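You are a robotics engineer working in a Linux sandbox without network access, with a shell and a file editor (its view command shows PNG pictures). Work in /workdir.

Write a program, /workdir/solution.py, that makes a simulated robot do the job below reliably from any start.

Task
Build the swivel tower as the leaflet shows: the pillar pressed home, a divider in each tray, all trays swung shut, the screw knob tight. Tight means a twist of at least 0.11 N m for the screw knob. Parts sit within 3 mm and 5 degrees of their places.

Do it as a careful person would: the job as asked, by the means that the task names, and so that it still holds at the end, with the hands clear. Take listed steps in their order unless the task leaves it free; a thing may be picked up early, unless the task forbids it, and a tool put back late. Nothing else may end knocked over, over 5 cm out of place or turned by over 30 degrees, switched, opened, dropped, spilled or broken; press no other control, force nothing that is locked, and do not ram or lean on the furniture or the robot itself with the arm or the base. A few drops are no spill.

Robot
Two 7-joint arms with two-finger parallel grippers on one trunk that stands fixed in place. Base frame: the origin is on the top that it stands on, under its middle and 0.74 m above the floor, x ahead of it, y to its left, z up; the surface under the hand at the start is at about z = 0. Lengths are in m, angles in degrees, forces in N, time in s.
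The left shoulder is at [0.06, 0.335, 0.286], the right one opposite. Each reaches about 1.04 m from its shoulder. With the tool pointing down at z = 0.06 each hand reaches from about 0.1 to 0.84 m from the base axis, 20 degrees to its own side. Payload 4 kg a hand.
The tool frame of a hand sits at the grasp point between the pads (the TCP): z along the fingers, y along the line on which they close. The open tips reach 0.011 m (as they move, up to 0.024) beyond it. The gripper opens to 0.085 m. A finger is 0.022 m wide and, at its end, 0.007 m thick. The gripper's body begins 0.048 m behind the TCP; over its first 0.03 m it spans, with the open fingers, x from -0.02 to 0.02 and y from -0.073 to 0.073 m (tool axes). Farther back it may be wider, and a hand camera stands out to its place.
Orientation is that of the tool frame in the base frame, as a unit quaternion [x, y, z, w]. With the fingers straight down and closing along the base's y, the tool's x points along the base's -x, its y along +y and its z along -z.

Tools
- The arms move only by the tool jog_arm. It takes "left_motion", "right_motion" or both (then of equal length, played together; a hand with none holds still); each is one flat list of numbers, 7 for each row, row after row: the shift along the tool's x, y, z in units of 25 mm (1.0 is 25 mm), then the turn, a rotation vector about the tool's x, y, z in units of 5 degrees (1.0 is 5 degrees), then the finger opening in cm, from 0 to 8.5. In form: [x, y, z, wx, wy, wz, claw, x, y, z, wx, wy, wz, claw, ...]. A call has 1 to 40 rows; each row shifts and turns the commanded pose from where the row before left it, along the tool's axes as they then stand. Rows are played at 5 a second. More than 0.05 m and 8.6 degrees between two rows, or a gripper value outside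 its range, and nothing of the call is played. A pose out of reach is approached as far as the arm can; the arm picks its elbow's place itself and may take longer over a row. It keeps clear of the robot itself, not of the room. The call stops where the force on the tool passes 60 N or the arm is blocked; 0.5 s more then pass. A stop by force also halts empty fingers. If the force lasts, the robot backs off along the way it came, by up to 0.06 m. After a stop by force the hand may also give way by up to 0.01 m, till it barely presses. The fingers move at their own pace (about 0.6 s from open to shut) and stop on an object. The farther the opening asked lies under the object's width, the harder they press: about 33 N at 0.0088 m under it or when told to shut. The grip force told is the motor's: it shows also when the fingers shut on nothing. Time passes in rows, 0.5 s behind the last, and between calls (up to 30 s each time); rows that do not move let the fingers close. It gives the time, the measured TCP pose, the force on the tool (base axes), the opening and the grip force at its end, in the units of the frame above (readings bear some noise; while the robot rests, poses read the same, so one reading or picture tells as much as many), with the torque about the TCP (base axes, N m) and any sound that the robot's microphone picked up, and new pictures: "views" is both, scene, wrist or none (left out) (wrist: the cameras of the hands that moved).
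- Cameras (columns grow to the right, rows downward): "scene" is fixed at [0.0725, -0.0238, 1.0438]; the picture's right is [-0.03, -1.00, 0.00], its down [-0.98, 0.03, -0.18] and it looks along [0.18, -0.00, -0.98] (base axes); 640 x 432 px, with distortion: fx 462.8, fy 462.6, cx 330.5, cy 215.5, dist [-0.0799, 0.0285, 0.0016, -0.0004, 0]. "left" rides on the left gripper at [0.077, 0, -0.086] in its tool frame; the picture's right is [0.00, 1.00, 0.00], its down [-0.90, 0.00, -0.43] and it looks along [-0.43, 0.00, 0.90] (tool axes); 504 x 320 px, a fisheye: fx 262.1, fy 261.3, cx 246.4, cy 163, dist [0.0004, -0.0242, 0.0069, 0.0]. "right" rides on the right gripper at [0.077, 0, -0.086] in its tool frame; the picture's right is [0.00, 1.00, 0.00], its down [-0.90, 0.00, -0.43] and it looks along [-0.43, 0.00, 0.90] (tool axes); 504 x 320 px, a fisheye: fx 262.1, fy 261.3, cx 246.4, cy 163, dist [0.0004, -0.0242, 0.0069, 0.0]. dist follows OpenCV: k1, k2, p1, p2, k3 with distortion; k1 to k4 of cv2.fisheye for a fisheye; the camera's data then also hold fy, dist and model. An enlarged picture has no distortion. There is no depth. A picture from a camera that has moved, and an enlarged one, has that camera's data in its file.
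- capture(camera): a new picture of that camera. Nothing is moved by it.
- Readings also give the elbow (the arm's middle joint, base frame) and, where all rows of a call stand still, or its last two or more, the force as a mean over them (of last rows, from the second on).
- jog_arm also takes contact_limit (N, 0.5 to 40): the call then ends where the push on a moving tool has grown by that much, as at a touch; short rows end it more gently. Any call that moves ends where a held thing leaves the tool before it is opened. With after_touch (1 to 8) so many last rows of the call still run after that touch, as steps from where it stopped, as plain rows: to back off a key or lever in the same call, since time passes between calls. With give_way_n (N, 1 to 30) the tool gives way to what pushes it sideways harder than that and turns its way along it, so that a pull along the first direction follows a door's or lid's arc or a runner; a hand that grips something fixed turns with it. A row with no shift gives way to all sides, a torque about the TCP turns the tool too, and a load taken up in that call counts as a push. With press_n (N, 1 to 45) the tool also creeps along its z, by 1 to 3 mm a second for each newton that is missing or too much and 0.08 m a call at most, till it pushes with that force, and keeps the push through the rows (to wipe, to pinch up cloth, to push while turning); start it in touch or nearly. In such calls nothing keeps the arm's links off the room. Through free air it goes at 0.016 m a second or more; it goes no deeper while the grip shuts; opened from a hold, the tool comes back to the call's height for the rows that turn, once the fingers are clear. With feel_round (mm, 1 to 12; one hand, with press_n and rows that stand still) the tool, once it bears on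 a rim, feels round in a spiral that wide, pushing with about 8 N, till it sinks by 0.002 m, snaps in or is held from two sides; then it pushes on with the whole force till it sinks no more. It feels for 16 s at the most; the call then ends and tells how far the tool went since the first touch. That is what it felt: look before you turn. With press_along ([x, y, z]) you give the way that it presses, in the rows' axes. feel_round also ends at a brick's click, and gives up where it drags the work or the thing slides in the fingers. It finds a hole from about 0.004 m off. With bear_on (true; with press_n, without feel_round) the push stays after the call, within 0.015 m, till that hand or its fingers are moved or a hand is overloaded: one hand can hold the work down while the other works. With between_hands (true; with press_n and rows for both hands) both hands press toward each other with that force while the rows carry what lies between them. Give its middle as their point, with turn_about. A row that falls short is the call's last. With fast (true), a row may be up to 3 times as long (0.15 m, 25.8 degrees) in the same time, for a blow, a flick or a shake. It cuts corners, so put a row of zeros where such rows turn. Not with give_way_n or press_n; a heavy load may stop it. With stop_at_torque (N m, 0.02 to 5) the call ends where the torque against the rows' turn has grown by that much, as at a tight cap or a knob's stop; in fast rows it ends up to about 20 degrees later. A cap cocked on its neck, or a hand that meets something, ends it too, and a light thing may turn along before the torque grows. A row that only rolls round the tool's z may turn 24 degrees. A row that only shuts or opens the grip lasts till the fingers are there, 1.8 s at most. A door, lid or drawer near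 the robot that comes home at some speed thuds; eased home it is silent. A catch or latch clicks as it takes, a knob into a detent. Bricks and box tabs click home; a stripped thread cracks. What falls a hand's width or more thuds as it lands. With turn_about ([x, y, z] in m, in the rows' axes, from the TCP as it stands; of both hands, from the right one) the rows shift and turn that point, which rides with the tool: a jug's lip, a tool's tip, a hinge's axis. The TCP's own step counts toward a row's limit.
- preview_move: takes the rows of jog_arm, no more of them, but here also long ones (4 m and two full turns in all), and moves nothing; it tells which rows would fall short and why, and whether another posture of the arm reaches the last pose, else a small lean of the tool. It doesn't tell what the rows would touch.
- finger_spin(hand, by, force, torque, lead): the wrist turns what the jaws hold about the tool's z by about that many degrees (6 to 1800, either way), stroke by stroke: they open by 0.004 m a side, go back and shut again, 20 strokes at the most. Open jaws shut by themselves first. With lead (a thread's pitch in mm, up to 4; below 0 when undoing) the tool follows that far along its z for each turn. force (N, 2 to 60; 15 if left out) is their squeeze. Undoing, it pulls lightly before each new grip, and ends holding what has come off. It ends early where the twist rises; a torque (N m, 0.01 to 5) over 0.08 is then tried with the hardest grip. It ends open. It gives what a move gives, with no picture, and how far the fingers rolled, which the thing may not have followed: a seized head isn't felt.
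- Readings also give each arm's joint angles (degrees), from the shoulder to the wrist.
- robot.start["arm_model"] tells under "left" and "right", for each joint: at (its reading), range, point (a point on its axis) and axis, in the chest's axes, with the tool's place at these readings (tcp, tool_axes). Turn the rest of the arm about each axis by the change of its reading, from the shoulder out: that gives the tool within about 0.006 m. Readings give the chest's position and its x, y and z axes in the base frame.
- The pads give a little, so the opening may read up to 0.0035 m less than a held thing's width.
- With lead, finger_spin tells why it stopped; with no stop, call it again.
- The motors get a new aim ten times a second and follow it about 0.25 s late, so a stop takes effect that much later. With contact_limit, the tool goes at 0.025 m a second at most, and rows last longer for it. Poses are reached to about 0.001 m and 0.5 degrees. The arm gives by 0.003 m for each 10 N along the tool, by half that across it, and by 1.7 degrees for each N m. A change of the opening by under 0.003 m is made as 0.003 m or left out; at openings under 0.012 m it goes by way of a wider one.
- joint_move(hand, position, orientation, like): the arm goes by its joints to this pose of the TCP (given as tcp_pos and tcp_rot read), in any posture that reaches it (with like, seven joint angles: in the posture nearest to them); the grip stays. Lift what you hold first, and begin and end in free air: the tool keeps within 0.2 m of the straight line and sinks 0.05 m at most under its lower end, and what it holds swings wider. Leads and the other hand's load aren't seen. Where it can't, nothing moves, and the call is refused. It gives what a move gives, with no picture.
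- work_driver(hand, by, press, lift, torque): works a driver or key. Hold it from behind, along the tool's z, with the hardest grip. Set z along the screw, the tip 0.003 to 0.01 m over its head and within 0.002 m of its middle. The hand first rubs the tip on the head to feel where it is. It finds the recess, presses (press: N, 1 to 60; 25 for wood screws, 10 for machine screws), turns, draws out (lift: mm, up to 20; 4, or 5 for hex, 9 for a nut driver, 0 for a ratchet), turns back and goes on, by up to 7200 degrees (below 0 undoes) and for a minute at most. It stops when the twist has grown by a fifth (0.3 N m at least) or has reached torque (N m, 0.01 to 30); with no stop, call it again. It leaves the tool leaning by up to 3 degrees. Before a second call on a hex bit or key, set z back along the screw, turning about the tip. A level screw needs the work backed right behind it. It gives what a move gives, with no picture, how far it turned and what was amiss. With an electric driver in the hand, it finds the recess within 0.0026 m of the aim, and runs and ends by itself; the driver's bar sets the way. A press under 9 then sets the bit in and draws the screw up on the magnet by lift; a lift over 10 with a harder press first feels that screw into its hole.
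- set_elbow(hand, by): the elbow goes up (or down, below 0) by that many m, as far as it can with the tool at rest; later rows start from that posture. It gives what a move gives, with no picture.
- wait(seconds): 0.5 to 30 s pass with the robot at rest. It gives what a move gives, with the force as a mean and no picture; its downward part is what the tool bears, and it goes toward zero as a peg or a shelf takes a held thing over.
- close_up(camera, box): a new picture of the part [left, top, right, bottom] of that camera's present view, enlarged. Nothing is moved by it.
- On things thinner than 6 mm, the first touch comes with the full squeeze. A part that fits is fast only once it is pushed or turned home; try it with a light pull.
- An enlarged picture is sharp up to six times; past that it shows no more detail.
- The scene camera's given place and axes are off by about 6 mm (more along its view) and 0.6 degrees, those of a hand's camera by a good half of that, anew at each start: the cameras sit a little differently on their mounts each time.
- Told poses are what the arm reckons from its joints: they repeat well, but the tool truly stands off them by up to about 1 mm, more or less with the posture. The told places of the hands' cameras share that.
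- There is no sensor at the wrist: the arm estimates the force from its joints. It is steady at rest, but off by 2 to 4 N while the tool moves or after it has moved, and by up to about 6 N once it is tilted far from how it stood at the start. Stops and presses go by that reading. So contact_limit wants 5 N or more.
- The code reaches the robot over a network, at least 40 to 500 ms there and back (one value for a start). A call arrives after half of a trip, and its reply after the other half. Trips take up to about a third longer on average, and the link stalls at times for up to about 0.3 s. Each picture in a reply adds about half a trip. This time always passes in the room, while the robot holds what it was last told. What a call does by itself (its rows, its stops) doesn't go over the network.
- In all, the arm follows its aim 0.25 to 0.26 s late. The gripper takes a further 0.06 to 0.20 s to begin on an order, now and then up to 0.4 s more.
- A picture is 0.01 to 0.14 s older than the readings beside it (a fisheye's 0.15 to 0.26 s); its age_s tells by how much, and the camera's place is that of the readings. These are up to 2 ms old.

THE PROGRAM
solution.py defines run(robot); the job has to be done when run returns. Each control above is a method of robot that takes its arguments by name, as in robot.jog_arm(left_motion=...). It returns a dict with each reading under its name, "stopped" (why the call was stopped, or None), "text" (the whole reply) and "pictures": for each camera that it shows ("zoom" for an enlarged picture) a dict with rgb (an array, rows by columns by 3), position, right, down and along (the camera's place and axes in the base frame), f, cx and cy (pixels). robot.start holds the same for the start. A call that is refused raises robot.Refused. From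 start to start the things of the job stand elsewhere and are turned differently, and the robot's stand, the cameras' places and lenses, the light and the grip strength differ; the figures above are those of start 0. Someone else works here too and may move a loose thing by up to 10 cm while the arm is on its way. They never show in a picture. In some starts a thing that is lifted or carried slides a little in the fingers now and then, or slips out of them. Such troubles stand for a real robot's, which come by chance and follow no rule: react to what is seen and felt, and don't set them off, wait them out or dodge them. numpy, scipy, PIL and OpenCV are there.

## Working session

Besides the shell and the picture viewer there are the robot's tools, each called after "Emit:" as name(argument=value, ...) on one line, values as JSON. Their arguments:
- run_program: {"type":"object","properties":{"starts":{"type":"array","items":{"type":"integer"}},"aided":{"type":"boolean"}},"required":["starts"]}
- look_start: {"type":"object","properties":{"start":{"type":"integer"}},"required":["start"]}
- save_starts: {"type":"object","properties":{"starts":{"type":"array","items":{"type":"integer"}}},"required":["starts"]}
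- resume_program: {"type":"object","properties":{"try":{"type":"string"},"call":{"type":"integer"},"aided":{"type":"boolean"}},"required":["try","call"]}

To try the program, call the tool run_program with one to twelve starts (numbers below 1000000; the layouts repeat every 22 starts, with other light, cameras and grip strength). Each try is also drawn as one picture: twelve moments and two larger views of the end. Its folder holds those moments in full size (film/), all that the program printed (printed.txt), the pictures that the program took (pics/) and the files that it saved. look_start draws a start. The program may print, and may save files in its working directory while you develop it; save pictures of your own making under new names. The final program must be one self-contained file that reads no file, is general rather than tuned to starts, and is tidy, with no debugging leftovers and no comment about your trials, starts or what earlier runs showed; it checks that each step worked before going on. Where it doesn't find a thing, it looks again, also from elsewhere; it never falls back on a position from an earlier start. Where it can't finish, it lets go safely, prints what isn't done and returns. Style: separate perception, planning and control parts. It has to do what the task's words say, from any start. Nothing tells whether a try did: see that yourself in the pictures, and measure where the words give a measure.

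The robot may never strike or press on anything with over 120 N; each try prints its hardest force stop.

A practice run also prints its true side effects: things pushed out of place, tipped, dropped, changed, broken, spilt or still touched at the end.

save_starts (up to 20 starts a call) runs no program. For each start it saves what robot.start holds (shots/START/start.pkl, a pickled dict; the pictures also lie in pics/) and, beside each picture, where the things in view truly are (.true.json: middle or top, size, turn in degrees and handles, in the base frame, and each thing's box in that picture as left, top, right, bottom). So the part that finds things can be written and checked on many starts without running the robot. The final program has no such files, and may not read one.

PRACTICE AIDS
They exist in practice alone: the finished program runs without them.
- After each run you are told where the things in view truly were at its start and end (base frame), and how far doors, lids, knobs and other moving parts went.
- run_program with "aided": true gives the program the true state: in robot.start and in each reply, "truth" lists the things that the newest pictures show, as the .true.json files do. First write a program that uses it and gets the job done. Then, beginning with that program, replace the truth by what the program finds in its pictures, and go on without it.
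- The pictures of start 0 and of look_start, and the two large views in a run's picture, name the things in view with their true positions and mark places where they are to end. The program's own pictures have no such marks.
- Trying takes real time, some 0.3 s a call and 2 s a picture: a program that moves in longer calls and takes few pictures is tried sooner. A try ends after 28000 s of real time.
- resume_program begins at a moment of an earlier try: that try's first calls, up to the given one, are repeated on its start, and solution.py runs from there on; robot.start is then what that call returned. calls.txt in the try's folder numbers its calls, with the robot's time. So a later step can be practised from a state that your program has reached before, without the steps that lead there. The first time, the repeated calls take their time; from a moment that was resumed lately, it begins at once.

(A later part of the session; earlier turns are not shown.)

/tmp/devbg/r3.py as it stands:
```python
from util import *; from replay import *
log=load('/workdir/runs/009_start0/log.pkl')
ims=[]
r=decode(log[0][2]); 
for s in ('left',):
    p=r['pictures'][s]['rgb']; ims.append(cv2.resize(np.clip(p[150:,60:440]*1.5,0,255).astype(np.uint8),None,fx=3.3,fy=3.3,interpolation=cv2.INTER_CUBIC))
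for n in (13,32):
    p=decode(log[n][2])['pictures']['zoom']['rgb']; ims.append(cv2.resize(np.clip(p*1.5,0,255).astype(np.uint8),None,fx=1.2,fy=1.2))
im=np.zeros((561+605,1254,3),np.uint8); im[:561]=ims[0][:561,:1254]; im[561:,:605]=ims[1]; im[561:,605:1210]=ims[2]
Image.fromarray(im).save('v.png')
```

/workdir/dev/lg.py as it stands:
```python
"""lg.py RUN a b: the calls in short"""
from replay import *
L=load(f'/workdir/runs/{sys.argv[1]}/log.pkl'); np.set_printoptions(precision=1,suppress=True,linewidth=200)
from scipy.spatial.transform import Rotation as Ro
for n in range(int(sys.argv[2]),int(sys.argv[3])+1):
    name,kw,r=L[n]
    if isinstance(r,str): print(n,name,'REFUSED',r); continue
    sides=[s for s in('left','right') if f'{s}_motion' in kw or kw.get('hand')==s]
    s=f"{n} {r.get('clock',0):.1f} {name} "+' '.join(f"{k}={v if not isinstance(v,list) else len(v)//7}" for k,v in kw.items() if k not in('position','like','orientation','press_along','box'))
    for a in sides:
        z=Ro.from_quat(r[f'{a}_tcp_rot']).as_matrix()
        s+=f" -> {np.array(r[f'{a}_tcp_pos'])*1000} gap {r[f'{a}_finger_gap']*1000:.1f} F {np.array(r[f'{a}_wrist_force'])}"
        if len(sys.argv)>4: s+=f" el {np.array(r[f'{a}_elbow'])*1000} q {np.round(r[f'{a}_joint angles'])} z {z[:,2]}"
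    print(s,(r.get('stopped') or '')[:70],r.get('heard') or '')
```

Emit:
run_program(starts=[88,89,90,91,92,93,94,95,96,97,80,84])

```text
start 88: the program ran to its end; ended at 749 s after 377 calls; force stops 0; side effects: none; picture: runs/035_start88/film.png
truly, at the start (base frame, m): tower foot middle [0.259, -0.058, 0.076], turned 17.0 degrees; blue round tray middle [0.276, -0.271, 0.012], turned -22.0 degrees; white divider middle [0.48, -0.233, 0.018], turned 0.0 degrees; green round tray middle [0.207, 0.213, 0.012], turned -80.0 degrees; white divider middle [0.48, -0.259, 0.018], turned 0.0 degrees; yellow round tray middle [0.396, -0.148, 0.012], turned -1.0 degrees; white divider middle [0.48, -0.285, 0.018], turned 0.0 degrees; orange round tray middle [0.266, 0.096, 0.012], turned -78.0 degrees; white divider middle [0.48, -0.311, 0.018], turned 0.0 degrees; red round tray middle [0.448, 0.125, 0.012], turned 102.0 degrees; white divider middle [0.48, -0.337, 0.018], turned 0.0 degrees; tower lid middle [0.419, -0.006, 0.012], turned -77.0 degrees; white pillar middle [0.475, -0.13, 0.068], turned -90.0 degrees; screw knob middle [0.379, -0.297, 0.011], turned 85.0 degrees; leaflet middle [0.639, -0.09, 0.133], turned -90.0 degrees; jute twine reel middle [0.395, 0.215, 0.022], turned -90.0 degrees
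truly, at the end (base frame, m): tower foot middle [0.255, -0.054, 0.076], turned 18.0 degrees; blue round tray middle [0.262, -0.054, 0.027], turned 18.0 degrees; green round tray middle [0.262, -0.054, 0.051], turned 18.0 degrees; yellow round tray middle [0.263, -0.054, 0.075], turned 18.0 degrees; orange round tray middle [0.262, -0.054, 0.099], turned 19.0 degrees; red round tray middle [0.262, -0.054, 0.123], turned 19.0 degrees; tower lid middle [0.252, -0.052, 0.148], turned 18.0 degrees; white pillar middle [0.217, -0.075, 0.08], turned -57.0 degrees; screw knob middle [0.248, -0.011, 0.154], turned 37.0 degrees; sloping panel middle [0.355, -0.539, 0.043], turned -90.0 degrees; sloping panel middle [0.355, -0.505, 0.043], turned -90.0 degrees; sloping panel middle [0.355, -0.471, 0.043], turned -90.0 degrees; sloping panel middle [0.355, -0.437, 0.043], turned -90.0 degrees; low slotted panel middle [0.436, -0.7, 0.023], turned -90.0 degrees; medium slotted panel middle [0.47, -0.7, 0.03], turned -90.0 degrees; grooved base middle [0.3, -0.7, 0.008], turned -90.0 degrees
[2166 0 -0] [2221 1 -0] [2235 1 0] [2249 1 -0] The tower is built.

start 89: the program ran to its end; ended at 445 s after 211 calls; force stops 0; side effects: none; picture: runs/035_start89/film.png
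truly, at the start (base frame, m): tower foot middle [0.169, -0.089, 0.076], turned -13.0 degrees; blue round tray middle [0.208, -0.273, 0.012], turned -140.0 degrees; white divider middle [0.48, -0.233, 0.018], turned 0.0 degrees; green round tray middle [0.285, 0.225, 0.012], turned -158.0 degrees; white divider middle [0.48, -0.259, 0.018], turned 0.0 degrees; yellow round tray middle [0.35, -0.309, 0.012], turned -165.0 degrees; white divider middle [0.48, -0.285, 0.018], turned 0.0 degrees; orange round tray middle [0.17, 0.063, 0.012], turned -81.0 degrees; white divider middle [0.48, -0.311, 0.018], turned 0.0 degrees; red round tray middle [0.447, 0.108, 0.012], turned -108.0 degrees; white divider middle [0.48, -0.337, 0.018], turned 0.0 degrees; tower lid middle [0.463, -0.041, 0.012], turned -92.0 degrees; white pillar middle [0.475, -0.13, 0.068], turned -90.0 degrees; screw knob middle [0.371, -0.14, 0.011], turned 10.0 degrees; jute twine reel middle [0.395, 0.215, 0.022], turned -90.0 degrees; leaflet middle [0.636, -0.09, 0.133], turned -88.0 degrees
truly, at the end (base frame, m): tower foot middle [0.17, -0.088, 0.076], turned -12.0 degrees; blue round tray middle [0.175, -0.091, 0.027], turned -13.0 degrees; green round tray middle [0.175, -0.092, 0.051], turned -13.0 degrees; white divider middle [0.174, -0.098, 0.052], turned 167.0 degrees; yellow round tray middle [0.296, -0.142, 0.012], turned 0.0 degrees; white divider middle [0.48, -0.285, 0.018], turned 0.0 degrees; orange round tray middle [0.17, 0.063, 0.012], turned -81.0 degrees; white divider middle [0.48, -0.311, 0.018], turned 0.0 degrees; red round tray middle [0.447, 0.108, 0.012], turned -108.0 degrees; white divider middle [0.48, -0.337, 0.018], turned 0.0 degrees; tower lid middle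 [0.463, -0.041, 0.012], turned -92.0 degrees; white pillar middle [0.126, -0.088, 0.08], turned -42.0 degrees; screw knob middle [0.371, -0.14, 0.011], turned 10.0 degrees; sloping panel middle [0.355, -0.539, 0.043], turned -90.0 degrees; sloping panel middle [0.355, -0.505, 0.043], turned -90.0 degrees; sloping panel middle [0.355, -0.471, 0.043], turned -90.0 degrees
Stopped: Defeat('the foot is nowhere to be seen'). Not done: yellow tray, divider of the yellow tray, orange tray, divider of the orange tray, red tray, divider of the red tray, lid, knob, tightening.

start 90: the program ran to its end; ended at 694 s after 385 calls; force stops 0; side effects: none; picture: runs/035_start90/film.png
truly, at the start (base frame, m): tower foot middle [0.193, 0.019, 0.076], turned 37.0 degrees; blue round tray middle [0.206, -0.16, 0.012], turned -154.0 degrees; white divider middle [0.48, -0.133, 0.018], turned 0.0 degrees; green round tray middle [0.249, 0.329, 0.012], turned 61.0 degrees; white divider middle [0.48, -0.159, 0.018], turned 0.0 degrees; yellow round tray middle [0.335, -0.188, 0.012], turned -165.0 degrees; white divider middle [0.48, -0.185, 0.018], turned 0.0 degrees; orange round tray middle [0.245, 0.193, 0.012], turned -69.0 degrees; white divider middle [0.48, -0.211, 0.018], turned 0.0 degrees; red round tray middle [0.391, 0.219, 0.012], turned 88.0 degrees; white divider middle [0.48, -0.237, 0.018], turned 0.0 degrees; tower lid middle [0.435, 0.101, 0.012], turned -87.0 degrees; white pillar middle [0.475, -0.03, 0.068], turned -90.0 degrees; screw knob middle [0.332, 0.011, 0.011], turned -168.0 degrees; jute twine reel middle [0.395, 0.315, 0.022], turned -90.0 degrees; leaflet middle [0.645, 0.028, 0.133], turned -90.0 degrees
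truly, at the end (base frame, m): tower foot middle [0.191, 0.022, 0.076], turned 34.0 degrees; blue round tray middle [0.197, 0.023, 0.027], turned 34.0 degrees; green round tray middle [0.197, 0.023, 0.051], turned 34.0 degrees; yellow round tray middle [0.197, 0.022, 0.075], turned 34.0 degrees; white divider middle [0.2, 0.016, 0.076], turned -146.0 degrees; orange round tray middle [0.197, 0.022, 0.099], turned 34.0 degrees; white divider middle [0.2, 0.017, 0.1], turned 34.0 degrees; red round tray middle [0.197, 0.022, 0.123], turned 34.0 degrees; white divider middle [0.2, 0.016, 0.124], turned 34.0 degrees; tower lid middle [0.187, 0.021, 0.148], turned 34.0 degrees; white pillar middle [0.16, -0.01, 0.08], turned -44.0 degrees; screw knob middle [0.172, 0.061, 0.154], turned -163.0 degrees; big cardboard bundle middle [0.465, 0.57, 0.018], turned -90.0 degrees; jute twine reel middle [0.395, 0.315, 0.022], turned -90.0 degrees; black thread reel middle [0.225, -0.29, 0.017], turned -90.0 degrees
yellow tray: the fingers closed to 0.0 mm
[2165 0 0] [2191 1 -1] [2205 1 0] [2207 1 4] The tower is built.

start 91: the program ran to its end; ended at 653 s after 389 calls; force stops 0; side effects: none; picture: runs/035_start91/film.png
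truly, at the start (base frame, m): tower foot middle [0.262, -0.054, 0.076], turned 74.0 degrees; blue round tray middle [0.186, -0.24, 0.012], turned 156.0 degrees; white divider middle [0.48, -0.233, 0.018], turned 0.0 degrees; green round tray middle [0.261, 0.223, 0.012], turned -100.0 degrees; white divider middle [0.48, -0.259, 0.018], turned 0.0 degrees; yellow round tray middle [0.35, -0.295, 0.012], turned 79.0 degrees; white divider middle [0.48, -0.285, 0.018], turned 0.0 degrees; orange round tray middle [0.248, 0.105, 0.012], turned -84.0 degrees; white divider middle [0.48, -0.311, 0.018], turned 0.0 degrees; red round tray middle [0.462, 0.104, 0.012], turned -92.0 degrees; white divider middle [0.48, -0.337, 0.018], turned 0.0 degrees; tower lid middle [0.414, -0.014, 0.012], turned -87.0 degrees; white pillar middle [0.475, -0.13, 0.068], turned -90.0 degrees; screw knob middle [0.574, -0.347, 0.011], turned -66.0 degrees; leaflet middle [0.644, -0.088, 0.133], turned -90.0 degrees; jute twine reel middle [0.395, 0.215, 0.022], turned -90.0 degrees
truly, at the end (base frame, m): tower foot middle [0.26, -0.056, 0.076], turned 68.0 degrees; blue round tray middle [0.264, -0.051, 0.027], turned 68.0 degrees; green round tray middle [0.264, -0.051, 0.051], turned 68.0 degrees; yellow round tray middle [0.264, -0.051, 0.075], turned 68.0 degrees; orange round tray middle [0.265, -0.052, 0.099], turned 68.0 degrees; white divider middle [0.271, -0.055, 0.1], turned 67.0 degrees; red round tray middle [0.265, -0.052, 0.123], turned 68.0 degrees; white divider middle [0.271, -0.055, 0.124], turned 68.0 degrees; tower lid middle [0.257, -0.058, 0.148], turned 68.0 degrees; white pillar middle [0.252, -0.099, 0.08], turned -112.0 degrees; screw knob middle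 [0.222, -0.034, 0.154], turned -73.0 degrees; jute twine reel middle [0.395, 0.215, 0.022], turned -90.0 degrees; big cardboard bundle middle [0.465, 0.47, 0.018], turned -90.0 degrees; black thread reel middle [0.225, -0.39, 0.017], turned -90.0 degrees
[2178 0 1] [2206 1 1] [2248 3 -4] The tower is built.

start 92: the program ran to its end; ended at 892 s after 398 calls; force stops 0; side effects: none; picture: runs/035_start92/film.png
truly, at the start (base frame, m): tower foot middle [0.206, -0.118, 0.076], turned -79.0 degrees; blue round tray middle [0.029, -0.191, 0.012], turned 8.0 degrees; white divider middle [0.43, -0.283, 0.018], turned 0.0 degrees; green round tray middle [0.053, 0.129, 0.012], turned -84.0 degrees; white divider middle [0.43, -0.309, 0.018], turned 0.0 degrees; yellow round tray middle [0.232, -0.299, 0.012], turned -139.0 degrees; white divider middle [0.43, -0.335, 0.018], turned 0.0 degrees; orange round tray middle [0.206, 0.03, 0.012], turned 106.0 degrees; white divider middle [0.43, -0.361, 0.018], turned 0.0 degrees; red round tray middle [0.376, 0.076, 0.012], turned -90.0 degrees; white divider middle [0.43, -0.387, 0.018], turned 0.0 degrees; tower lid middle [0.403, -0.076, 0.012], turned 103.0 degrees; white pillar middle [0.425, -0.18, 0.068], turned -90.0 degrees; screw knob middle [0.36, -0.246, 0.011], turned 98.0 degrees; leaflet middle [0.589, -0.14, 0.133], turned -90.0 degrees; jute twine reel middle [0.345, 0.165, 0.022], turned -90.0 degrees
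truly, at the end (base frame, m): tower foot middle [0.219, -0.101, 0.076], turned -106.0 degrees; blue round tray middle [0.215, -0.106, 0.027], turned -107.0 degrees; green round tray middle [0.215, -0.106, 0.051], turned -107.0 degrees; yellow round tray middle [0.215, -0.106, 0.075], turned -107.0 degrees; orange round tray middle [0.215, -0.106, 0.099], turned -107.0 degrees; red round tray middle [0.215, -0.106, 0.123], turned -107.0 degrees; tower lid middle [0.222, -0.099, 0.148], turned -106.0 degrees; white pillar middle [0.223, -0.057, 0.08], turned -136.0 degrees; screw knob middle [0.259, -0.119, 0.154], turned -174.0 degrees; leaflet middle [0.589, -0.14, 0.133], turned -90.0 degrees; jute twine reel middle [0.345, 0.165, 0.022], turned -90.0 degrees; black thread reel middle [0.175, -0.44, 0.017], turned -90.0 degrees; grooved base middle [0.25, -0.75, 0.008], turned -90.0 degrees; sloping panel middle [0.305, -0.487, 0.043], turned -90.0 degrees
[2167 0 0] [2250 1 -0] [2264 3 -11] The tower is built.

start 93: the program ran to its end; ended at 600 s after 369 calls; force stops 0; side effects: none; picture: runs/035_start93/film.png
truly, at the start (base frame, m): tower foot middle [0.298, 0.027, 0.076], turned -98.0 degrees; blue round tray middle [0.175, -0.14, 0.012], turned -101.0 degrees; white divider middle [0.48, -0.133, 0.018], turned 0.0 degrees; green round tray middle [0.215, 0.33, 0.012], turned -7.0 degrees; white divider middle [0.48, -0.159, 0.018], turned 0.0 degrees; yellow round tray middle [0.333, -0.188, 0.012], turned -142.0 degrees; white divider middle [0.48, -0.185, 0.018], turned 0.0 degrees; orange round tray middle [0.229, 0.173, 0.012], turned -83.0 degrees; white divider middle [0.48, -0.211, 0.018], turned 0.0 degrees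; red round tray middle [0.414, 0.194, 0.012], turned -96.0 degrees; white divider middle [0.48, -0.237, 0.018], turned 0.0 degrees; tower lid middle [0.457, 0.068, 0.012], turned -100.0 degrees; white pillar middle [0.475, -0.03, 0.068], turned -90.0 degrees; screw knob middle [0.161, 0.057, 0.011], turned -24.0 degrees; jute twine reel middle [0.395, 0.315, 0.022], turned -90.0 degrees; leaflet middle [0.639, 0.01, 0.133], turned -90.0 degrees
truly, at the end (base frame, m): tower foot middle [0.305, 0.032, 0.076], turned -106.0 degrees; blue round tray middle [0.301, 0.027, 0.027], turned -107.0 degrees; green round tray middle [0.3, 0.027, 0.051], turned -107.0 degrees; yellow round tray middle [0.3, 0.027, 0.075], turned -107.0 degrees; white divider middle [0.294, 0.03, 0.076], turned 74.0 degrees; orange round tray middle [0.3, 0.027, 0.099], turned -107.0 degrees; red round tray middle [0.3, 0.027, 0.123], turned -107.0 degrees; tower lid middle [0.308, 0.033, 0.148], turned -106.0 degrees; white pillar middle [0.308, 0.076, 0.08], turned -106.0 degrees; screw knob middle [0.344, 0.014, 0.154], turned 5.0 degrees; big cardboard bundle middle [0.465, 0.57, 0.018], turned -90.0 degrees; leaflet middle [0.639, 0.01, 0.133], turned -90.0 degrees; jute twine reel middle [0.395, 0.315, 0.022], turned -90.0 degrees; black thread reel middle [0.225, -0.29, 0.017], turned -90.0 degrees; sloping panel middle [0.355, -0.337, 0.043], turned -90.0 degrees; sloping panel middle [0.355, -0.371, 0.043], turned -90.0 degrees
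[2180 0 1] [2221 1 -1] [2235 3 -8] The tower is built.

start 94: the program ran to its end; ended at 857 s after 401 calls; force stops 0; side effects: none; picture: runs/035_start94/film.png
truly, at the start (base frame, m): tower foot middle [0.31, 0.252, 0.076], turned -92.0 degrees; blue round tray middle [0.184, 0.1, 0.012], turned 32.0 degrees; white divider middle [0.48, 0.067, 0.018], turned 0.0 degrees; green round tray middle [0.299, 0.47, 0.012], turned 180.0 degrees; white divider middle [0.48, 0.041, 0.018], turned 0.0 degrees; yellow round tray middle [0.344, 0.101, 0.012], turned -146.0 degrees; white divider middle [0.48, 0.015, 0.018], turned 0.0 degrees; orange round tray middle [0.157, 0.424, 0.012], turned -177.0 degrees; white divider middle [0.48, -0.011, 0.018], turned 0.0 degrees; red round tray middle [0.418, 0.404, 0.012], turned 98.0 degrees; white divider middle [0.48, -0.037, 0.018], turned 0.0 degrees; tower lid middle [0.446, 0.281, 0.012], turned -90.0 degrees; white pillar middle [0.475, 0.17, 0.068], turned -90.0 degrees; screw knob middle [0.182, 0.308, 0.011], turned -176.0 degrees; jute twine reel middle [0.395, 0.515, 0.022], turned -90.0 degrees; big cardboard bundle middle [0.465, 0.77, 0.018], turned -90.0 degrees
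truly, at the end (base frame, m): tower foot middle [0.316, 0.255, 0.076], turned -100.0 degrees; blue round tray middle [0.312, 0.25, 0.027], turned -100.0 degrees; green round tray middle [0.312, 0.25, 0.051], turned -100.0 degrees; yellow round tray middle [0.312, 0.25, 0.075], turned -100.0 degrees; orange round tray middle [0.312, 0.25, 0.099], turned -100.0 degrees; red round tray middle [0.312, 0.25, 0.123], turned -100.0 degrees; tower lid middle [0.318, 0.258, 0.148], turned -100.0 degrees; white pillar middle [0.315, 0.299, 0.08], turned -85.0 degrees; screw knob middle [0.357, 0.242, 0.154], turned -6.0 degrees; tall slotted panel middle [0.504, -0.4, 0.037], turned -90.0 degrees; medium slotted panel middle [0.47, -0.4, 0.03], turned -90.0 degrees; low slotted panel middle [0.436, -0.4, 0.023], turned -90.0 degrees; sloping panel middle [0.355, -0.239, 0.043], turned -90.0 degrees; leaflet middle [0.639, -0.4, 0.133], turned -90.0 degrees; sloping panel middle [0.355, -0.205, 0.043], turned -90.0 degrees; orange pot lid middle [0.49, -0.228, 0.013], turned -90.0 degrees
red tray: its sleeve caught on the rod
[2179 3 -8] The tower is built.

start 95: the program ran to its end; ended at 700 s after 411 calls; force stops 0; side effects: none; picture: runs/035_start95/film.png
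truly, at the start (base frame, m): tower foot middle [0.24, -0.056, 0.076], turned 93.0 degrees; blue round tray middle [0.255, -0.21, 0.012], turned -177.0 degrees; white divider middle [0.48, -0.233, 0.018], turned 0.0 degrees; green round tray middle [0.168, 0.214, 0.012], turned 66.0 degrees; white divider middle [0.48, -0.259, 0.018], turned 0.0 degrees; yellow round tray middle [0.372, -0.171, 0.012], turned 4.0 degrees; white divider middle [0.48, -0.285, 0.018], turned 0.0 degrees; orange round tray middle [0.188, 0.081, 0.012], turned 70.0 degrees; white divider middle [0.48, -0.311, 0.018], turned 0.0 degrees; red round tray middle [0.432, 0.133, 0.012], turned -86.0 degrees; white divider middle [0.48, -0.337, 0.018], turned 0.0 degrees; tower lid middle [0.392, 0.0, 0.012], turned -110.0 degrees; white pillar middle [0.475, -0.13, 0.068], turned -90.0 degrees; screw knob middle [0.361, -0.277, 0.011], turned -109.0 degrees; jute twine reel middle [0.395, 0.215, 0.022], turned -90.0 degrees; sloping panel middle [0.355, -0.437, 0.043], turned -90.0 degrees
truly, at the end (base frame, m): tower foot middle [0.236, -0.059, 0.076], turned 89.0 degrees; blue round tray middle [0.238, -0.053, 0.027], turned 89.0 degrees; green round tray middle [0.239, -0.053, 0.051], turned 90.0 degrees; yellow round tray middle [0.239, -0.053, 0.075], turned 90.0 degrees; orange round tray middle [0.239, -0.053, 0.099], turned 90.0 degrees; red round tray middle [0.239, -0.053, 0.123], turned 90.0 degrees; tower lid middle [0.234, -0.062, 0.148], turned 89.0 degrees; white pillar middle [0.245, -0.102, 0.08], turned -106.0 degrees; screw knob middle [0.193, -0.052, 0.154], turned 73.0 degrees; grooved base middle [0.3, -0.7, 0.008], turned -90.0 degrees; red pot lid middle [0.22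, -0.5, 0.013], turned -90.0 degrees; sloping panel middle [0.355, -0.539, 0.043], turned -90.0 degrees; jute twine reel middle [0.395, 0.215, 0.022], turned -90.0 degrees; black thread reel middle [0.225, -0.39, 0.017], turned -90.0 degrees; sloping panel middle [0.355, -0.505, 0.043], turned -90.0 degrees; low slotted panel middle [0.436, -0.7, 0.023], turned -90.0 degrees
divider of the yellow tray: the left arm fell short: stopped in row 4 (left hand): the held thing left the tool; the commanded pose is now the measured one
[2179 0 0] [2249 1 -1] [2263 1 0] [2277 1 -1] The tower is built.

start 96: the program ran to its end; ended at 920 s after 483 calls; force stops 0; side effects: none; picture: runs/035_start96/film.png
truly, at the start (base frame, m): tower foot middle [0.189, -0.108, 0.076], turned 2.0 degrees; blue round tray middle [0.217, -0.262, 0.012], turned -66.0 degrees; white divider middle [0.48, -0.233, 0.018], turned 0.0 degrees; green round tray middle [0.16, 0.229, 0.012], turned -82.0 degrees; white divider middle [0.48, -0.259, 0.018], turned 0.0 degrees; yellow round tray middle [0.369, -0.314, 0.012], turned -10.0 degrees; white divider middle [0.48, -0.285, 0.018], turned 0.0 degrees; orange round tray middle [0.294, 0.073, 0.012], turned -87.0 degrees; white divider middle [0.48, -0.311, 0.018], turned 0.0 degrees; red round tray middle [0.462, 0.119, 0.012], turned 119.0 degrees; white divider middle [0.48, -0.337, 0.018], turned 0.0 degrees; tower lid middle [0.365, -0.117, 0.012], turned -5.0 degrees; white pillar middle [0.475, -0.13, 0.068], turned -90.0 degrees; screw knob middle [0.642, -0.365, 0.011], turned 84.0 degrees; jute twine reel middle [0.395, 0.215, 0.022], turned -90.0 degrees; leaflet middle [0.639, -0.09, 0.133],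 turned -90.0 degrees
truly, at the end (base frame, m): tower foot middle [0.183, -0.107, 0.076], turned -6.0 degrees; blue round tray middle [0.189, -0.109, 0.027], turned -6.0 degrees; green round tray middle [0.189, -0.109, 0.051], turned -6.0 degrees; yellow round tray middle [0.189, -0.109, 0.075], turned -6.0 degrees; white divider middle [0.188, -0.117, 0.124], turned 174.0 degrees; orange round tray middle [0.189, -0.11, 0.099], turned -6.0 degrees; red round tray middle [0.189, -0.11, 0.123], turned -5.0 degrees; tower lid middle [0.181, -0.103, 0.148], turned -6.0 degrees; white pillar middle [0.139, -0.111, 0.08], turned -126.0 degrees; screw knob middle [0.193, -0.064, 0.154], turned -16.0 degrees; big cardboard bundle middle [0.465, 0.47, 0.018], turned -90.0 degrees; jute twine reel middle [0.395, 0.215, 0.022], turned -90.0 degrees; black thread reel middle [0.225, -0.39, 0.017], turned -90.0 degrees
yellow tray: the right arm fell short: stopped in row 5 (right hand): the held thing left the tool; the commanded pose is now the measured one
divider of the yellow tray: the left arm fell short: stopped in row 8 (left hand): the held thing left the tool; the commanded pose is now the measured one
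divider of the red tray: the right arm fell short: stopped in row 18 (right hand): the held thing left the tool; the commanded pose is now the measured one
[2181 0 -2] [2191 1 1] [2205 3 -4] The tower is built.

start 97: the program ran to its end; ended at 971 s after 470 calls; force stops 0; side effects: none; picture: runs/035_start97/film.png
truly, at the start (base frame, m): tower foot middle [0.279, -0.303, 0.076], turned 13.0 degrees; blue round tray middle [0.094, -0.457, 0.012], turned -33.0 degrees; white divider middle [0.48, -0.433, 0.018], turned 0.0 degrees; green round tray middle [0.26, 0.029, 0.012], turned -176.0 degrees; white divider middle [0.48, -0.459, 0.018], turned 0.0 degrees; yellow round tray middle [0.354, -0.466, 0.012], turned -172.0 degrees; white divider middle [0.48, -0.485, 0.018], turned 0.0 degrees; orange round tray middle [0.213, -0.141, 0.012], turned -93.0 degrees; white divider middle [0.48, -0.511, 0.018], turned 0.0 degrees; red round tray middle [0.482, -0.089, 0.012], turned 175.0 degrees; white divider middle [0.48, -0.537, 0.018], turned 0.0 degrees; tower lid middle [0.44, -0.225, 0.012], turned -100.0 degrees; white pillar middle [0.475, -0.33, 0.068], turned -90.0 degrees; screw knob middle [0.229, -0.492, 0.011], turned 90.0 degrees; sloping panel middle [0.355, -0.637, 0.043], turned -90.0 degrees; sloping panel middle [0.355, -0.671, 0.043], turned -90.0 degrees
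truly, at the end (base frame, m): tower foot middle [0.274, -0.311, 0.076], turned 6.0 degrees; blue round tray middle [0.28, -0.312, 0.027], turned 5.0 degrees; green round tray middle [0.28, -0.312, 0.051], turned 5.0 degrees; yellow round tray middle [0.28, -0.313, 0.075], turned 5.0 degrees; orange round tray middle [0.28, -0.313, 0.099], turned 5.0 degrees; red round tray middle [0.28, -0.313, 0.123], turned 5.0 degrees; tower lid middle [0.271, -0.309, 0.148], turned 6.0 degrees; white pillar middle [0.232, -0.324, 0.08], turned -145.0 degrees; screw knob middle [0.276, -0.267, 0.154], turned 162.0 degrees; sloping panel middle [0.355, -0.637, 0.043], turned -90.0 degrees; sloping panel middle [0.355, -0.671, 0.043], turned -90.0 degrees; yellow pot lid middle [0.49, -0.648, 0.013], turned -90.0 degrees; sloping panel middle [0.355, -0.705, 0.043], turned -90.0 degrees; black thread reel middle [0.225, -0.59, 0.017], turned -90.0 degrees; jute twine reel middle [0.395, 0.015, 0.022], turned -90.0 degrees; leaflet middle [0.643, -0.248, 0.133], turned -90.0 degrees
divider of the yellow tray: the right arm fell short: stopped in row 12 (right hand): the held thing left the tool; the commanded pose is now the measured one
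divider of the red tray: the right arm fell short: stopped in row 4 (right hand): the held thing left the tool; the commanded pose is now the measured one
lid: it found no way there; nothing moved
lid: it found no way there; nothing moved
knob: the fingers closed to 0.0 mm
[2166 3 -9] The tower is built.

start 80: the program ran to its end; ended at 907 s after 455 calls; force stops 0; side effects: none; picture: runs/035_start80/film.png
truly, at the start (base frame, m): tower foot middle [0.198, -0.053, 0.076], turned 101.0 degrees; blue round tray middle [0.229, -0.276, 0.012], turned 172.0 degrees; white divider middle [0.48, -0.233, 0.018], turned 0.0 degrees; green round tray middle [0.116, 0.155, 0.012], turned 19.0 degrees; white divider middle [0.48, -0.259, 0.018], turned 0.0 degrees; yellow round tray middle [0.375, -0.271, 0.012], turned -160.0 degrees; white divider middle [0.48, -0.285, 0.018], turned 0.0 degrees; orange round tray middle [0.268, 0.113, 0.012], turned -74.0 degrees; white divider middle [0.48, -0.311, 0.018], turned 0.0 degrees; red round tray middle [0.44, 0.113, 0.012], turned -77.0 degrees; white divider middle [0.48, -0.337, 0.018], turned 0.0 degrees; tower lid middle [0.423, -0.037, 0.012], turned 157.0 degrees; white pillar middle [0.475, -0.13, 0.068], turned -90.0 degrees; screw knob middle [0.29, -0.39, 0.011], turned -71.0 degrees; jute twine reel middle [0.395, 0.215, 0.022], turned -90.0 degrees; leaflet middle [0.639, -0.09, 0.133], turned -90.0 degrees
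truly, at the end (base frame, m): tower foot middle [0.201, -0.065, 0.076], turned 90.0 degrees; blue round tray middle [0.203, -0.059, 0.027], turned 90.0 degrees; green round tray middle [0.203, -0.059, 0.051], turned 90.0 degrees; yellow round tray middle [0.203, -0.059, 0.075], turned 90.0 degrees; orange round tray middle [0.204, -0.059, 0.099], turned 90.0 degrees; red round tray middle [0.204, -0.059, 0.123], turned 90.0 degrees; tower lid middle [0.199, -0.067, 0.148], turned 91.0 degrees; white pillar middle [0.211, -0.108, 0.08], turned -119.0 degrees; screw knob middle [0.158, -0.059, 0.154], turned 17.0 degrees; sloping panel middle [0.355, -0.539, 0.043], turned -90.0 degrees; sloping panel middle [0.355, -0.505, 0.043], turned -90.0 degrees; sloping panel middle [0.355, -0.471, 0.043], turned -90.0 degrees; sloping panel middle [0.355, -0.437, 0.043], turned -90.0 degrees; low slotted panel middle [0.436, -0.7, 0.023], turned -90.0 degrees; medium slotted panel middle [0.47, -0.7, 0.03], turned -90.0 degrees; grooved base middle [0.3, -0.7, 0.008], turned -90.0 degrees
yellow tray: its sleeve caught on the rod
divider of the yellow tray: it met something above its place
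divider of the yellow tray: its place is out of reach with this grip
divider of the yellow tray: it met something above its place
divider of the red tray: the right arm fell short: stopped in row 9 (right hand): the held thing left the tool; the commanded pose is now the measured one
[2104 0 -0] [2188 1 -3] [2201 3 -4] The tower is built.

start 84: the program ran to its end; ended at 748 s after 423 calls; force stops 0; side effects: none; picture: runs/035_start84/film.png
truly, at the start (base frame, m): tower foot middle [0.224, -0.081, 0.076], turned -102.0 degrees; blue round tray middle [0.176, -0.239, 0.012], turned -101.0 degrees; white divider middle [0.48, -0.183, 0.018], turned 0.0 degrees; green round tray middle [0.203, 0.257, 0.012], turned 175.0 degrees; white divider middle [0.48, -0.209, 0.018], turned 0.0 degrees; yellow round tray middle [0.375, -0.221, 0.012], turned -160.0 degrees; white divider middle [0.48, -0.235, 0.018], turned 0.0 degrees; orange round tray middle [0.187, 0.119, 0.012], turned 173.0 degrees; white divider middle [0.48, -0.261, 0.018], turned 0.0 degrees; red round tray middle [0.336, 0.16, 0.012], turned 102.0 degrees; white divider middle [0.48, -0.287, 0.018], turned 0.0 degrees; tower lid middle [0.472, 0.051, 0.012], turned -3.0 degrees; white pillar middle [0.475, -0.08, 0.068], turned -90.0 degrees; screw knob middle [0.388, -0.328, 0.011], turned -80.0 degrees; jute twine reel middle [0.395, 0.265, 0.022], turned -90.0 degrees; sloping panel middle [0.355, -0.387, 0.043], turned -90.0 degrees
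truly, at the end (base frame, m): tower foot middle [0.228, -0.075, 0.076], turned -106.0 degrees; blue round tray middle [0.224, -0.08, 0.027], turned -106.0 degrees; green round tray middle [0.224, -0.08, 0.051], turned -106.0 degrees; yellow round tray middle [0.224, -0.08, 0.075], turned -106.0 degrees; orange round tray middle [0.223, -0.08, 0.099], turned -106.0 degrees; red round tray middle [0.223, -0.08, 0.123], turned -106.0 degrees; white divider middle [0.218, -0.077, 0.124], turned 74.0 degrees; tower lid middle [0.23, -0.073, 0.148], turned -106.0 degrees; white pillar middle [0.231, -0.031, 0.08], turned -58.0 degrees; screw knob middle [0.267, -0.093, 0.154], turned -49.0 degrees; jute twine reel middle [0.395, 0.265, 0.022], turned -90.0 degrees; black thread reel middle [0.225, -0.34, 0.017], turned -90.0 degrees; sloping panel middle [0.355, -0.387, 0.043], turned -90.0 degrees; leaflet middle [0.64, -0.028, 0.133], turned -91.0 degrees; sloping panel middle [0.355, -0.421, 0.043], turned -90.0 degrees; sloping panel middle [0.355, -0.455, 0.043], turned -90.0 degrees
divider of the blue tray: it met something above its place
divider of the blue tray: it met something above its place
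divider of the blue tray: it met something above its place
divider of the blue tray: it met something above its place
[2179 3 -5] The tower is built.
```

```bash
cd /workdir/dev; cat /tmp/hd3.txt; cat tr.py; OMP_NUM_THREADS=1 python3 tr.py 035_start89 211 120 | cut -c1-220
```

```text
0 0 rms short [1.36 0.55 0.82 0.38] long [0.72 0.52 0.49 0.26] min contrast [0.2  0.21 0.21 0.21] ends 0.27 0.28 | perturbed: x>1.5 14 16 rms [1.88 0.17 1.38 1.69]
    [('45', 120, [3.5, 1.0, 2.3, -2.0]), ('53', 145, [-2.7, -0.5, -0.0, -0.5]), ('56', 147, [-0.3, -0.3, 2.0, -0.0]), ('74', 88, [-0.5, -0.0, 2.3, -0.0]), ('76', 156, [-1.3, 0.3, 3.0, -0.0]), ('80', 113, [5.3, 0.7, -0.3, -0.5]), ('81', 148, [0.0, -0.1, 2.0, 0.0])]
0.08 0 rms short [1.17 0.54 0.7  0.24] long [0.69 0.52 0.59 0.36] min contrast [0.2  0.2  0.21 0.21] ends 0.36 0.48 | perturbed: x>1.5 19 8 rms [1.4  0.08 1.43 1.66]
    [('53', 145, [-2.5, -0.5, -0.3, -0.5]), ('74', 88, [-0.5, -0.0, 2.3, -0.0]), ('80', 113, [5.0, 0.7, -0.0, -0.5]), ('81', 148, [0.5, -0.1, 2.2, 0.5])]
0.14 0 rms short [1.11 0.54 0.92 0.27] long [0.69 0.52 0.64 0.47] min contrast [0.16 0.18 0.19 0.19] ends 0.48 0.5 | perturbed: x>1.5 20 10 rms [1.42 0.09 1.35 1.69]
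    [('53', 145, [0.0, -0.5, -2.8, -0.0]), ('59', 188, [-0.7, -1.0, 1.8, -2.0]), ('67', 78, [-0.7, -0.1, -2.0, -0.5]), ('70', 61, [2.0, -0.2, -2.0, -0.0]), ('74', 175, [2.7, 0.1, -1.0, -0.0]), ('75', 102, [3.0, -0.0, -0.7, -0.0]), ('84', 305, [-0.0, 0.6, 0.2, -2.0])]
"""tr.py RUN [upto]: replays a run and traces the job's main steps"""
from replay import *; import replay as R
run=sys.argv[1]; upto=int(sys.argv[2]) if len(sys.argv)>2 else None; frm=int(sys.argv[3]) if len(sys.argv)>3 else 0
mod=R.module; st={}
def module(path):
    m=mod(path)
    def P(p): return f"({p[0,3]*1000:.0f},{p[1,3]*1000:.0f},{p[2,3]*1000:.0f}) y{m.yaw_of(p):.0f} t{m.tilt_of(p):.0f}"
    def wrap(cls,name,show):
        f=getattr(cls,name)
        def g(s,*a,**k):
            if cls is m.Job: st['job']=s
            r=f(s,*a,**k); n=st['job'].robot.n
            if n>=frm: print(f'[{n}] {name}',show(s,r,*a))
            return r
        setattr(cls,name,g)
    wrap(m.Job,'survey',lambda s,r:[P(s.scene.foot),*[f'{k[-12:]} {P(b.pose)}' for k,b in {**s.scene.fixed,**s.scene.loose}.items()]])
    wrap(m.Job,'plan',lambda s,r,step:f"{step.name} {r[0].side} direct {r[1]} cost {r[0].cost:.1f} lean {r[0].grip.lean:.0f}")
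    wrap(m.Job,'look_again',lambda s,r,arm,step:f"{r} {step.name in s.scene.loose and P(s.scene.loose[step.name].pose)}")
    wrap(m.Job,'note',lambda s,r,step,b:f"{step.name} {P(b.pose)} built {step.name in s.scene.built}")
    wrap(m.Job,'set_down',lambda s,r,step,p:P(s.scene.loose[step.name].pose))
    wrap(m.Job,'hand_over',lambda s,r,step,w:w.side)
    wrap(m.Scene,'strays',lambda s,r,name,shape,views,*a:f"{P(a[-3])} {a[-2]} {[P(b.pose) for b in r]}")
    return m
R.module=module
m,job,robot,ev=replay(run,upto,hooks=())
[120] note green tray (174,-97,39) y-11 t0 built True
[120] plan divider of the green tray left direct True cost 1.3 lean 24
[123] look_again True (480,-259,8) y-0 t0
[140] note divider of the green tray (174,-97,42) y167 t0 built True
[140] plan yellow tray left direct True cost 0.4 lean 0
[142] look_again True (348,-303,1) y-165 t0
[205] Stopped: Defeat('the foot is nowhere to be seen'). Not done: yellow tray, divider of the yellow tray, orange tray, divider of the orange tray, red tray, divider of the red tray, lid, knob, tightening.
[210] set_down (294,-149,0) y-0 t0
```

```bash
cd /workdir/dev; cat replay.py r3.py; OMP_NUM_THREADS=1 python3 lg.py 035_start89 140 160 | cut -c1-200
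```

```text
"""replay(run) -> events: every fit with its views, the call number and the truth."""
import sys, pickle, copy, importlib.util, io, contextlib
sys.path.insert(0,'/workdir/dev')
import cv2, numpy as np
class End(BaseException): pass
def load(path):
    out=[]
    with open(path,'rb') as f:
        while True:
            try: out.append(pickle.load(f))
            except EOFError: return out
def decode(r):
    if isinstance(r,dict) and r.get('pictures'):
        r=dict(r,pictures={k:dict(p,rgb=cv2.imdecode(p['rgb'],cv2.IMREAD_COLOR)) for k,p in r['pictures'].items()})
    return r
class Fake:
    class Refused(Exception): pass
    def __init__(s,log,upto=None):
        s.log,s.n,s.upto=log,0,upto or len(log)-1; s.start=decode(log[0][2]); s.truth=log[0][2].get('truth',[])
    def __getattr__(s,name):
        def call(**kw):
            s.n+=1
            if s.n>s.upto: raise End('end')
            was,_,r=s.log[s.n]
            if was!=name: raise End(f'diverged at {s.n}: {was} != {name}')
            if isinstance(r,str): raise s.Refused(r)
            s.truth=r.get('truth',s.truth); return decode(r)
        return call
def module(path):
    spec=importlib.util.spec_from_file_location('sol',path); m=importlib.util.module_from_spec(spec); sys.modules['sol']=m; spec.loader.exec_module(m); return m
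def replay(run,upto=None,code=None,hooks=('fit_on_table','fit_in_tower','fit_divider','fit_in_hand','fit_turnable'),quiet=False):
    m=module(code or f'/workdir/runs/{run}/solution.py'); robot=Fake(load(f'/workdir/runs/{run}/log.pkl'),upto); events=[]; depth=[0]
    def wrap(name):
        f=getattr(m,name)
        def g(body,views,*a,**k):
            before=body.pose.copy(); depth[0]+=1
            solids=a[0] if a else []
            try: res=f(body,views,*a,**k)
            finally: depth[0]-=1
            if depth[0]==0:
                vs=views if isinstance(views,list) else [views]
                vs=[copy.copy(v) for v in vs]
                for v in vs: v.cover=list(v.cover)
                events.append(dict(fn=name,n=robot.n,caller=sys._getframe(1).f_code.co_name,before=before,body=copy.copy(body),views=vs,solids=list(solids),res=res,truth=robot.truth,args=a))
            return res
        setattr(m,name,g)
    for h in hooks:
        if hasattr(m,h): wrap(h)
    m.print=lambda *a,**k: (quiet or print(f'[{robot.n}]',*a))
    if getattr(m,'SNAP',None): m._Rec=lambda r,p=None:r; job=m._job(robot)
    else: job=m.Job(robot)
    robot._n=0; robot._save=lambda *a:None
    try: m._go(job) if hasattr(m,'_go') else job.run()
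    except End as e: quiet or print(e)
    except (KeyError,RuntimeError) as e: print("Error",e)
    return m,job,robot,events
"""r3.py RUN calls: the pictures of those calls with the tower and the held part as believed just after"""
from util import *; from replay import *; import replay as R
run=sys.argv[1]; calls=eval(sys.argv[2]); ims=[]; st={}
mod=R.module; F=R.Fake
def module(path):
    m=mod(path); v0=m.Arm.view; i0=m.Job.__init__
    def init(s,r): i0(s,r); st['job']=s
    def view(s,p):
        v=v0(s,p); st['v']=(st['job'].robot.n,v); return v
    m.Arm.view=view; m.Job.__init__=init; st['m']=m
    return m
class Fake(F):
    def __getattr__(s,name):
        f=F.__getattr__(s,name)
        def call(**kw):
            if s.n in calls and st['v'][0]==s.n:
                job=st['job']; v=st['v'][1]; B=[job.scene.tower()]+([job.hold.body] if job.hold else [])+list(job.scene.loose.values())
                v=copy.copy(v); ims.append(overlay(v,B,[],scale=1.25,crop=None,label=f'n{s.n}'))
                print(s.n,'foot',(job.scene.foot[:3,3]/MM).round(1),round(yaw_of(job.scene.foot),1),{k[:6]:(round(yaw_of(b.pose),1),(b.pose[:3,3]/MM).round(1).tolist()) for k,b in list(job.scene.built.items())[-1:]},job.hold and (step_between(job.hold.grip.pose,job.hold.tool)/in_metres([1]*6)).round(1))
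            return f(**kw)
        return call
R.module=module; R.Fake=Fake
replay(run,max(calls)+1,quiet=True,hooks=())
save(ims,int(sys.argv[3]) if len(sys.argv)>3 else 3)
140 0.0 close_up camera=left  
141 282.9 jog_arm left_motion=7 -> [ 356.5 -263.4   93.5] gap 18.1 F [ 1.9  0.4 -0.5]  
142 0.0 close_up camera=left  
143 284.3 jog_arm left_motion=2 -> [ 356.2 -263.5   57.1] gap 18.1 F [-0.7 -0.7  2.2]  
144 285.9 jog_arm left_motion=5 contact_limit=7 -> [ 355.7 -263.6   35. ] gap 18.1 F [0.  0.9 1.1]  
145 287.2 jog_arm left_motion=1 -> [ 356.6 -264.2   35.4] gap 4.1 F [-0.7 -0.4  1.2]  
146 288.6 jog_arm left_motion=4 contact_limit=7 -> [ 356.3 -264.1   51.6] gap 4.1 F [-0.4 -0.3 -2.6]  
147 289.8 jog_arm left_motion=3 -> [ 356.1 -263.7   81.4] gap 4.1 F [ 1.5 -1.6 -2. ]  
148 295.9 jog_arm left_motion=27 -> [ 175.6 -149.4  211.7] gap 4.1 F [ 1.3  0.  -0.9]  
149 0.0 capture camera=left  
150 299.5 jog_arm left_motion=6 -> [219.5 -96.6 320.4] gap 4.1 F [ 0.4 -1.4 -1.5]  
151 0.0 capture camera=left  
152 303.4 jog_arm left_motion=15 -> [219.8 -97.  320.1] gap 4.1 F [ 1.3 -0.8 -1.7]  
153 0.0 capture camera=left  
154 307.2 jog_arm left_motion=15 -> [219.6 -96.8 319.5] gap 4.1 F [ 1.1 -1.4 -0.5]  
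155 0.0 capture camera=left  
156 312.8 jog_arm left_motion=7 -> [218.7 153.4 319.8] gap 4.1 F [ 1.  -0.9 -1.9]  
157 0.0 capture camera=left  
158 316.6 jog_arm left_motion=15 -> [219.2 153.  319.5] gap 4.1 F [ 0.  -1.5 -0.7]  
159 0.0 capture camera=left  
160 324.9 joint_move hand=left -> [220.1 152.9 320.4] gap 4.1 F [-0.3  0.4 -0.1]  
```

```bash
cd /workdir/dev; OMP_NUM_THREADS=1 python3 r3.py 035_start89 "[140,149,151,153,155]" 3
```

```text
140 foot [175.2 -97.    0.2] -12.4 {'divide': (np.float64(0.0), [0.0, 0.0, 42.0])} None
149 foot [175.2 -97.    0.2] -12.4 {'divide': (np.float64(0.0), [0.0, 0.0, 42.0])} [-0.  0. -0.  0.  0. -0.]
151 foot [175.2 -97.    0.2] -12.4 {'divide': (np.float64(0.0), [0.0, 0.0, 42.0])} [-0.  0. -0.  0.  0. -0.]
153 foot [175.2 -97.    0.2] -12.4 {'divide': (np.float64(0.0), [0.0, 0.0, 42.0])} [-0.  0. -0.  0.  0. -0.]
155 foot [175.2 -97.    0.2] -12.4 {'divide': (np.float64(0.0), [0.0, 0.0, 42.0])} [-0.  0. -0.  0.  0. -0.]
```

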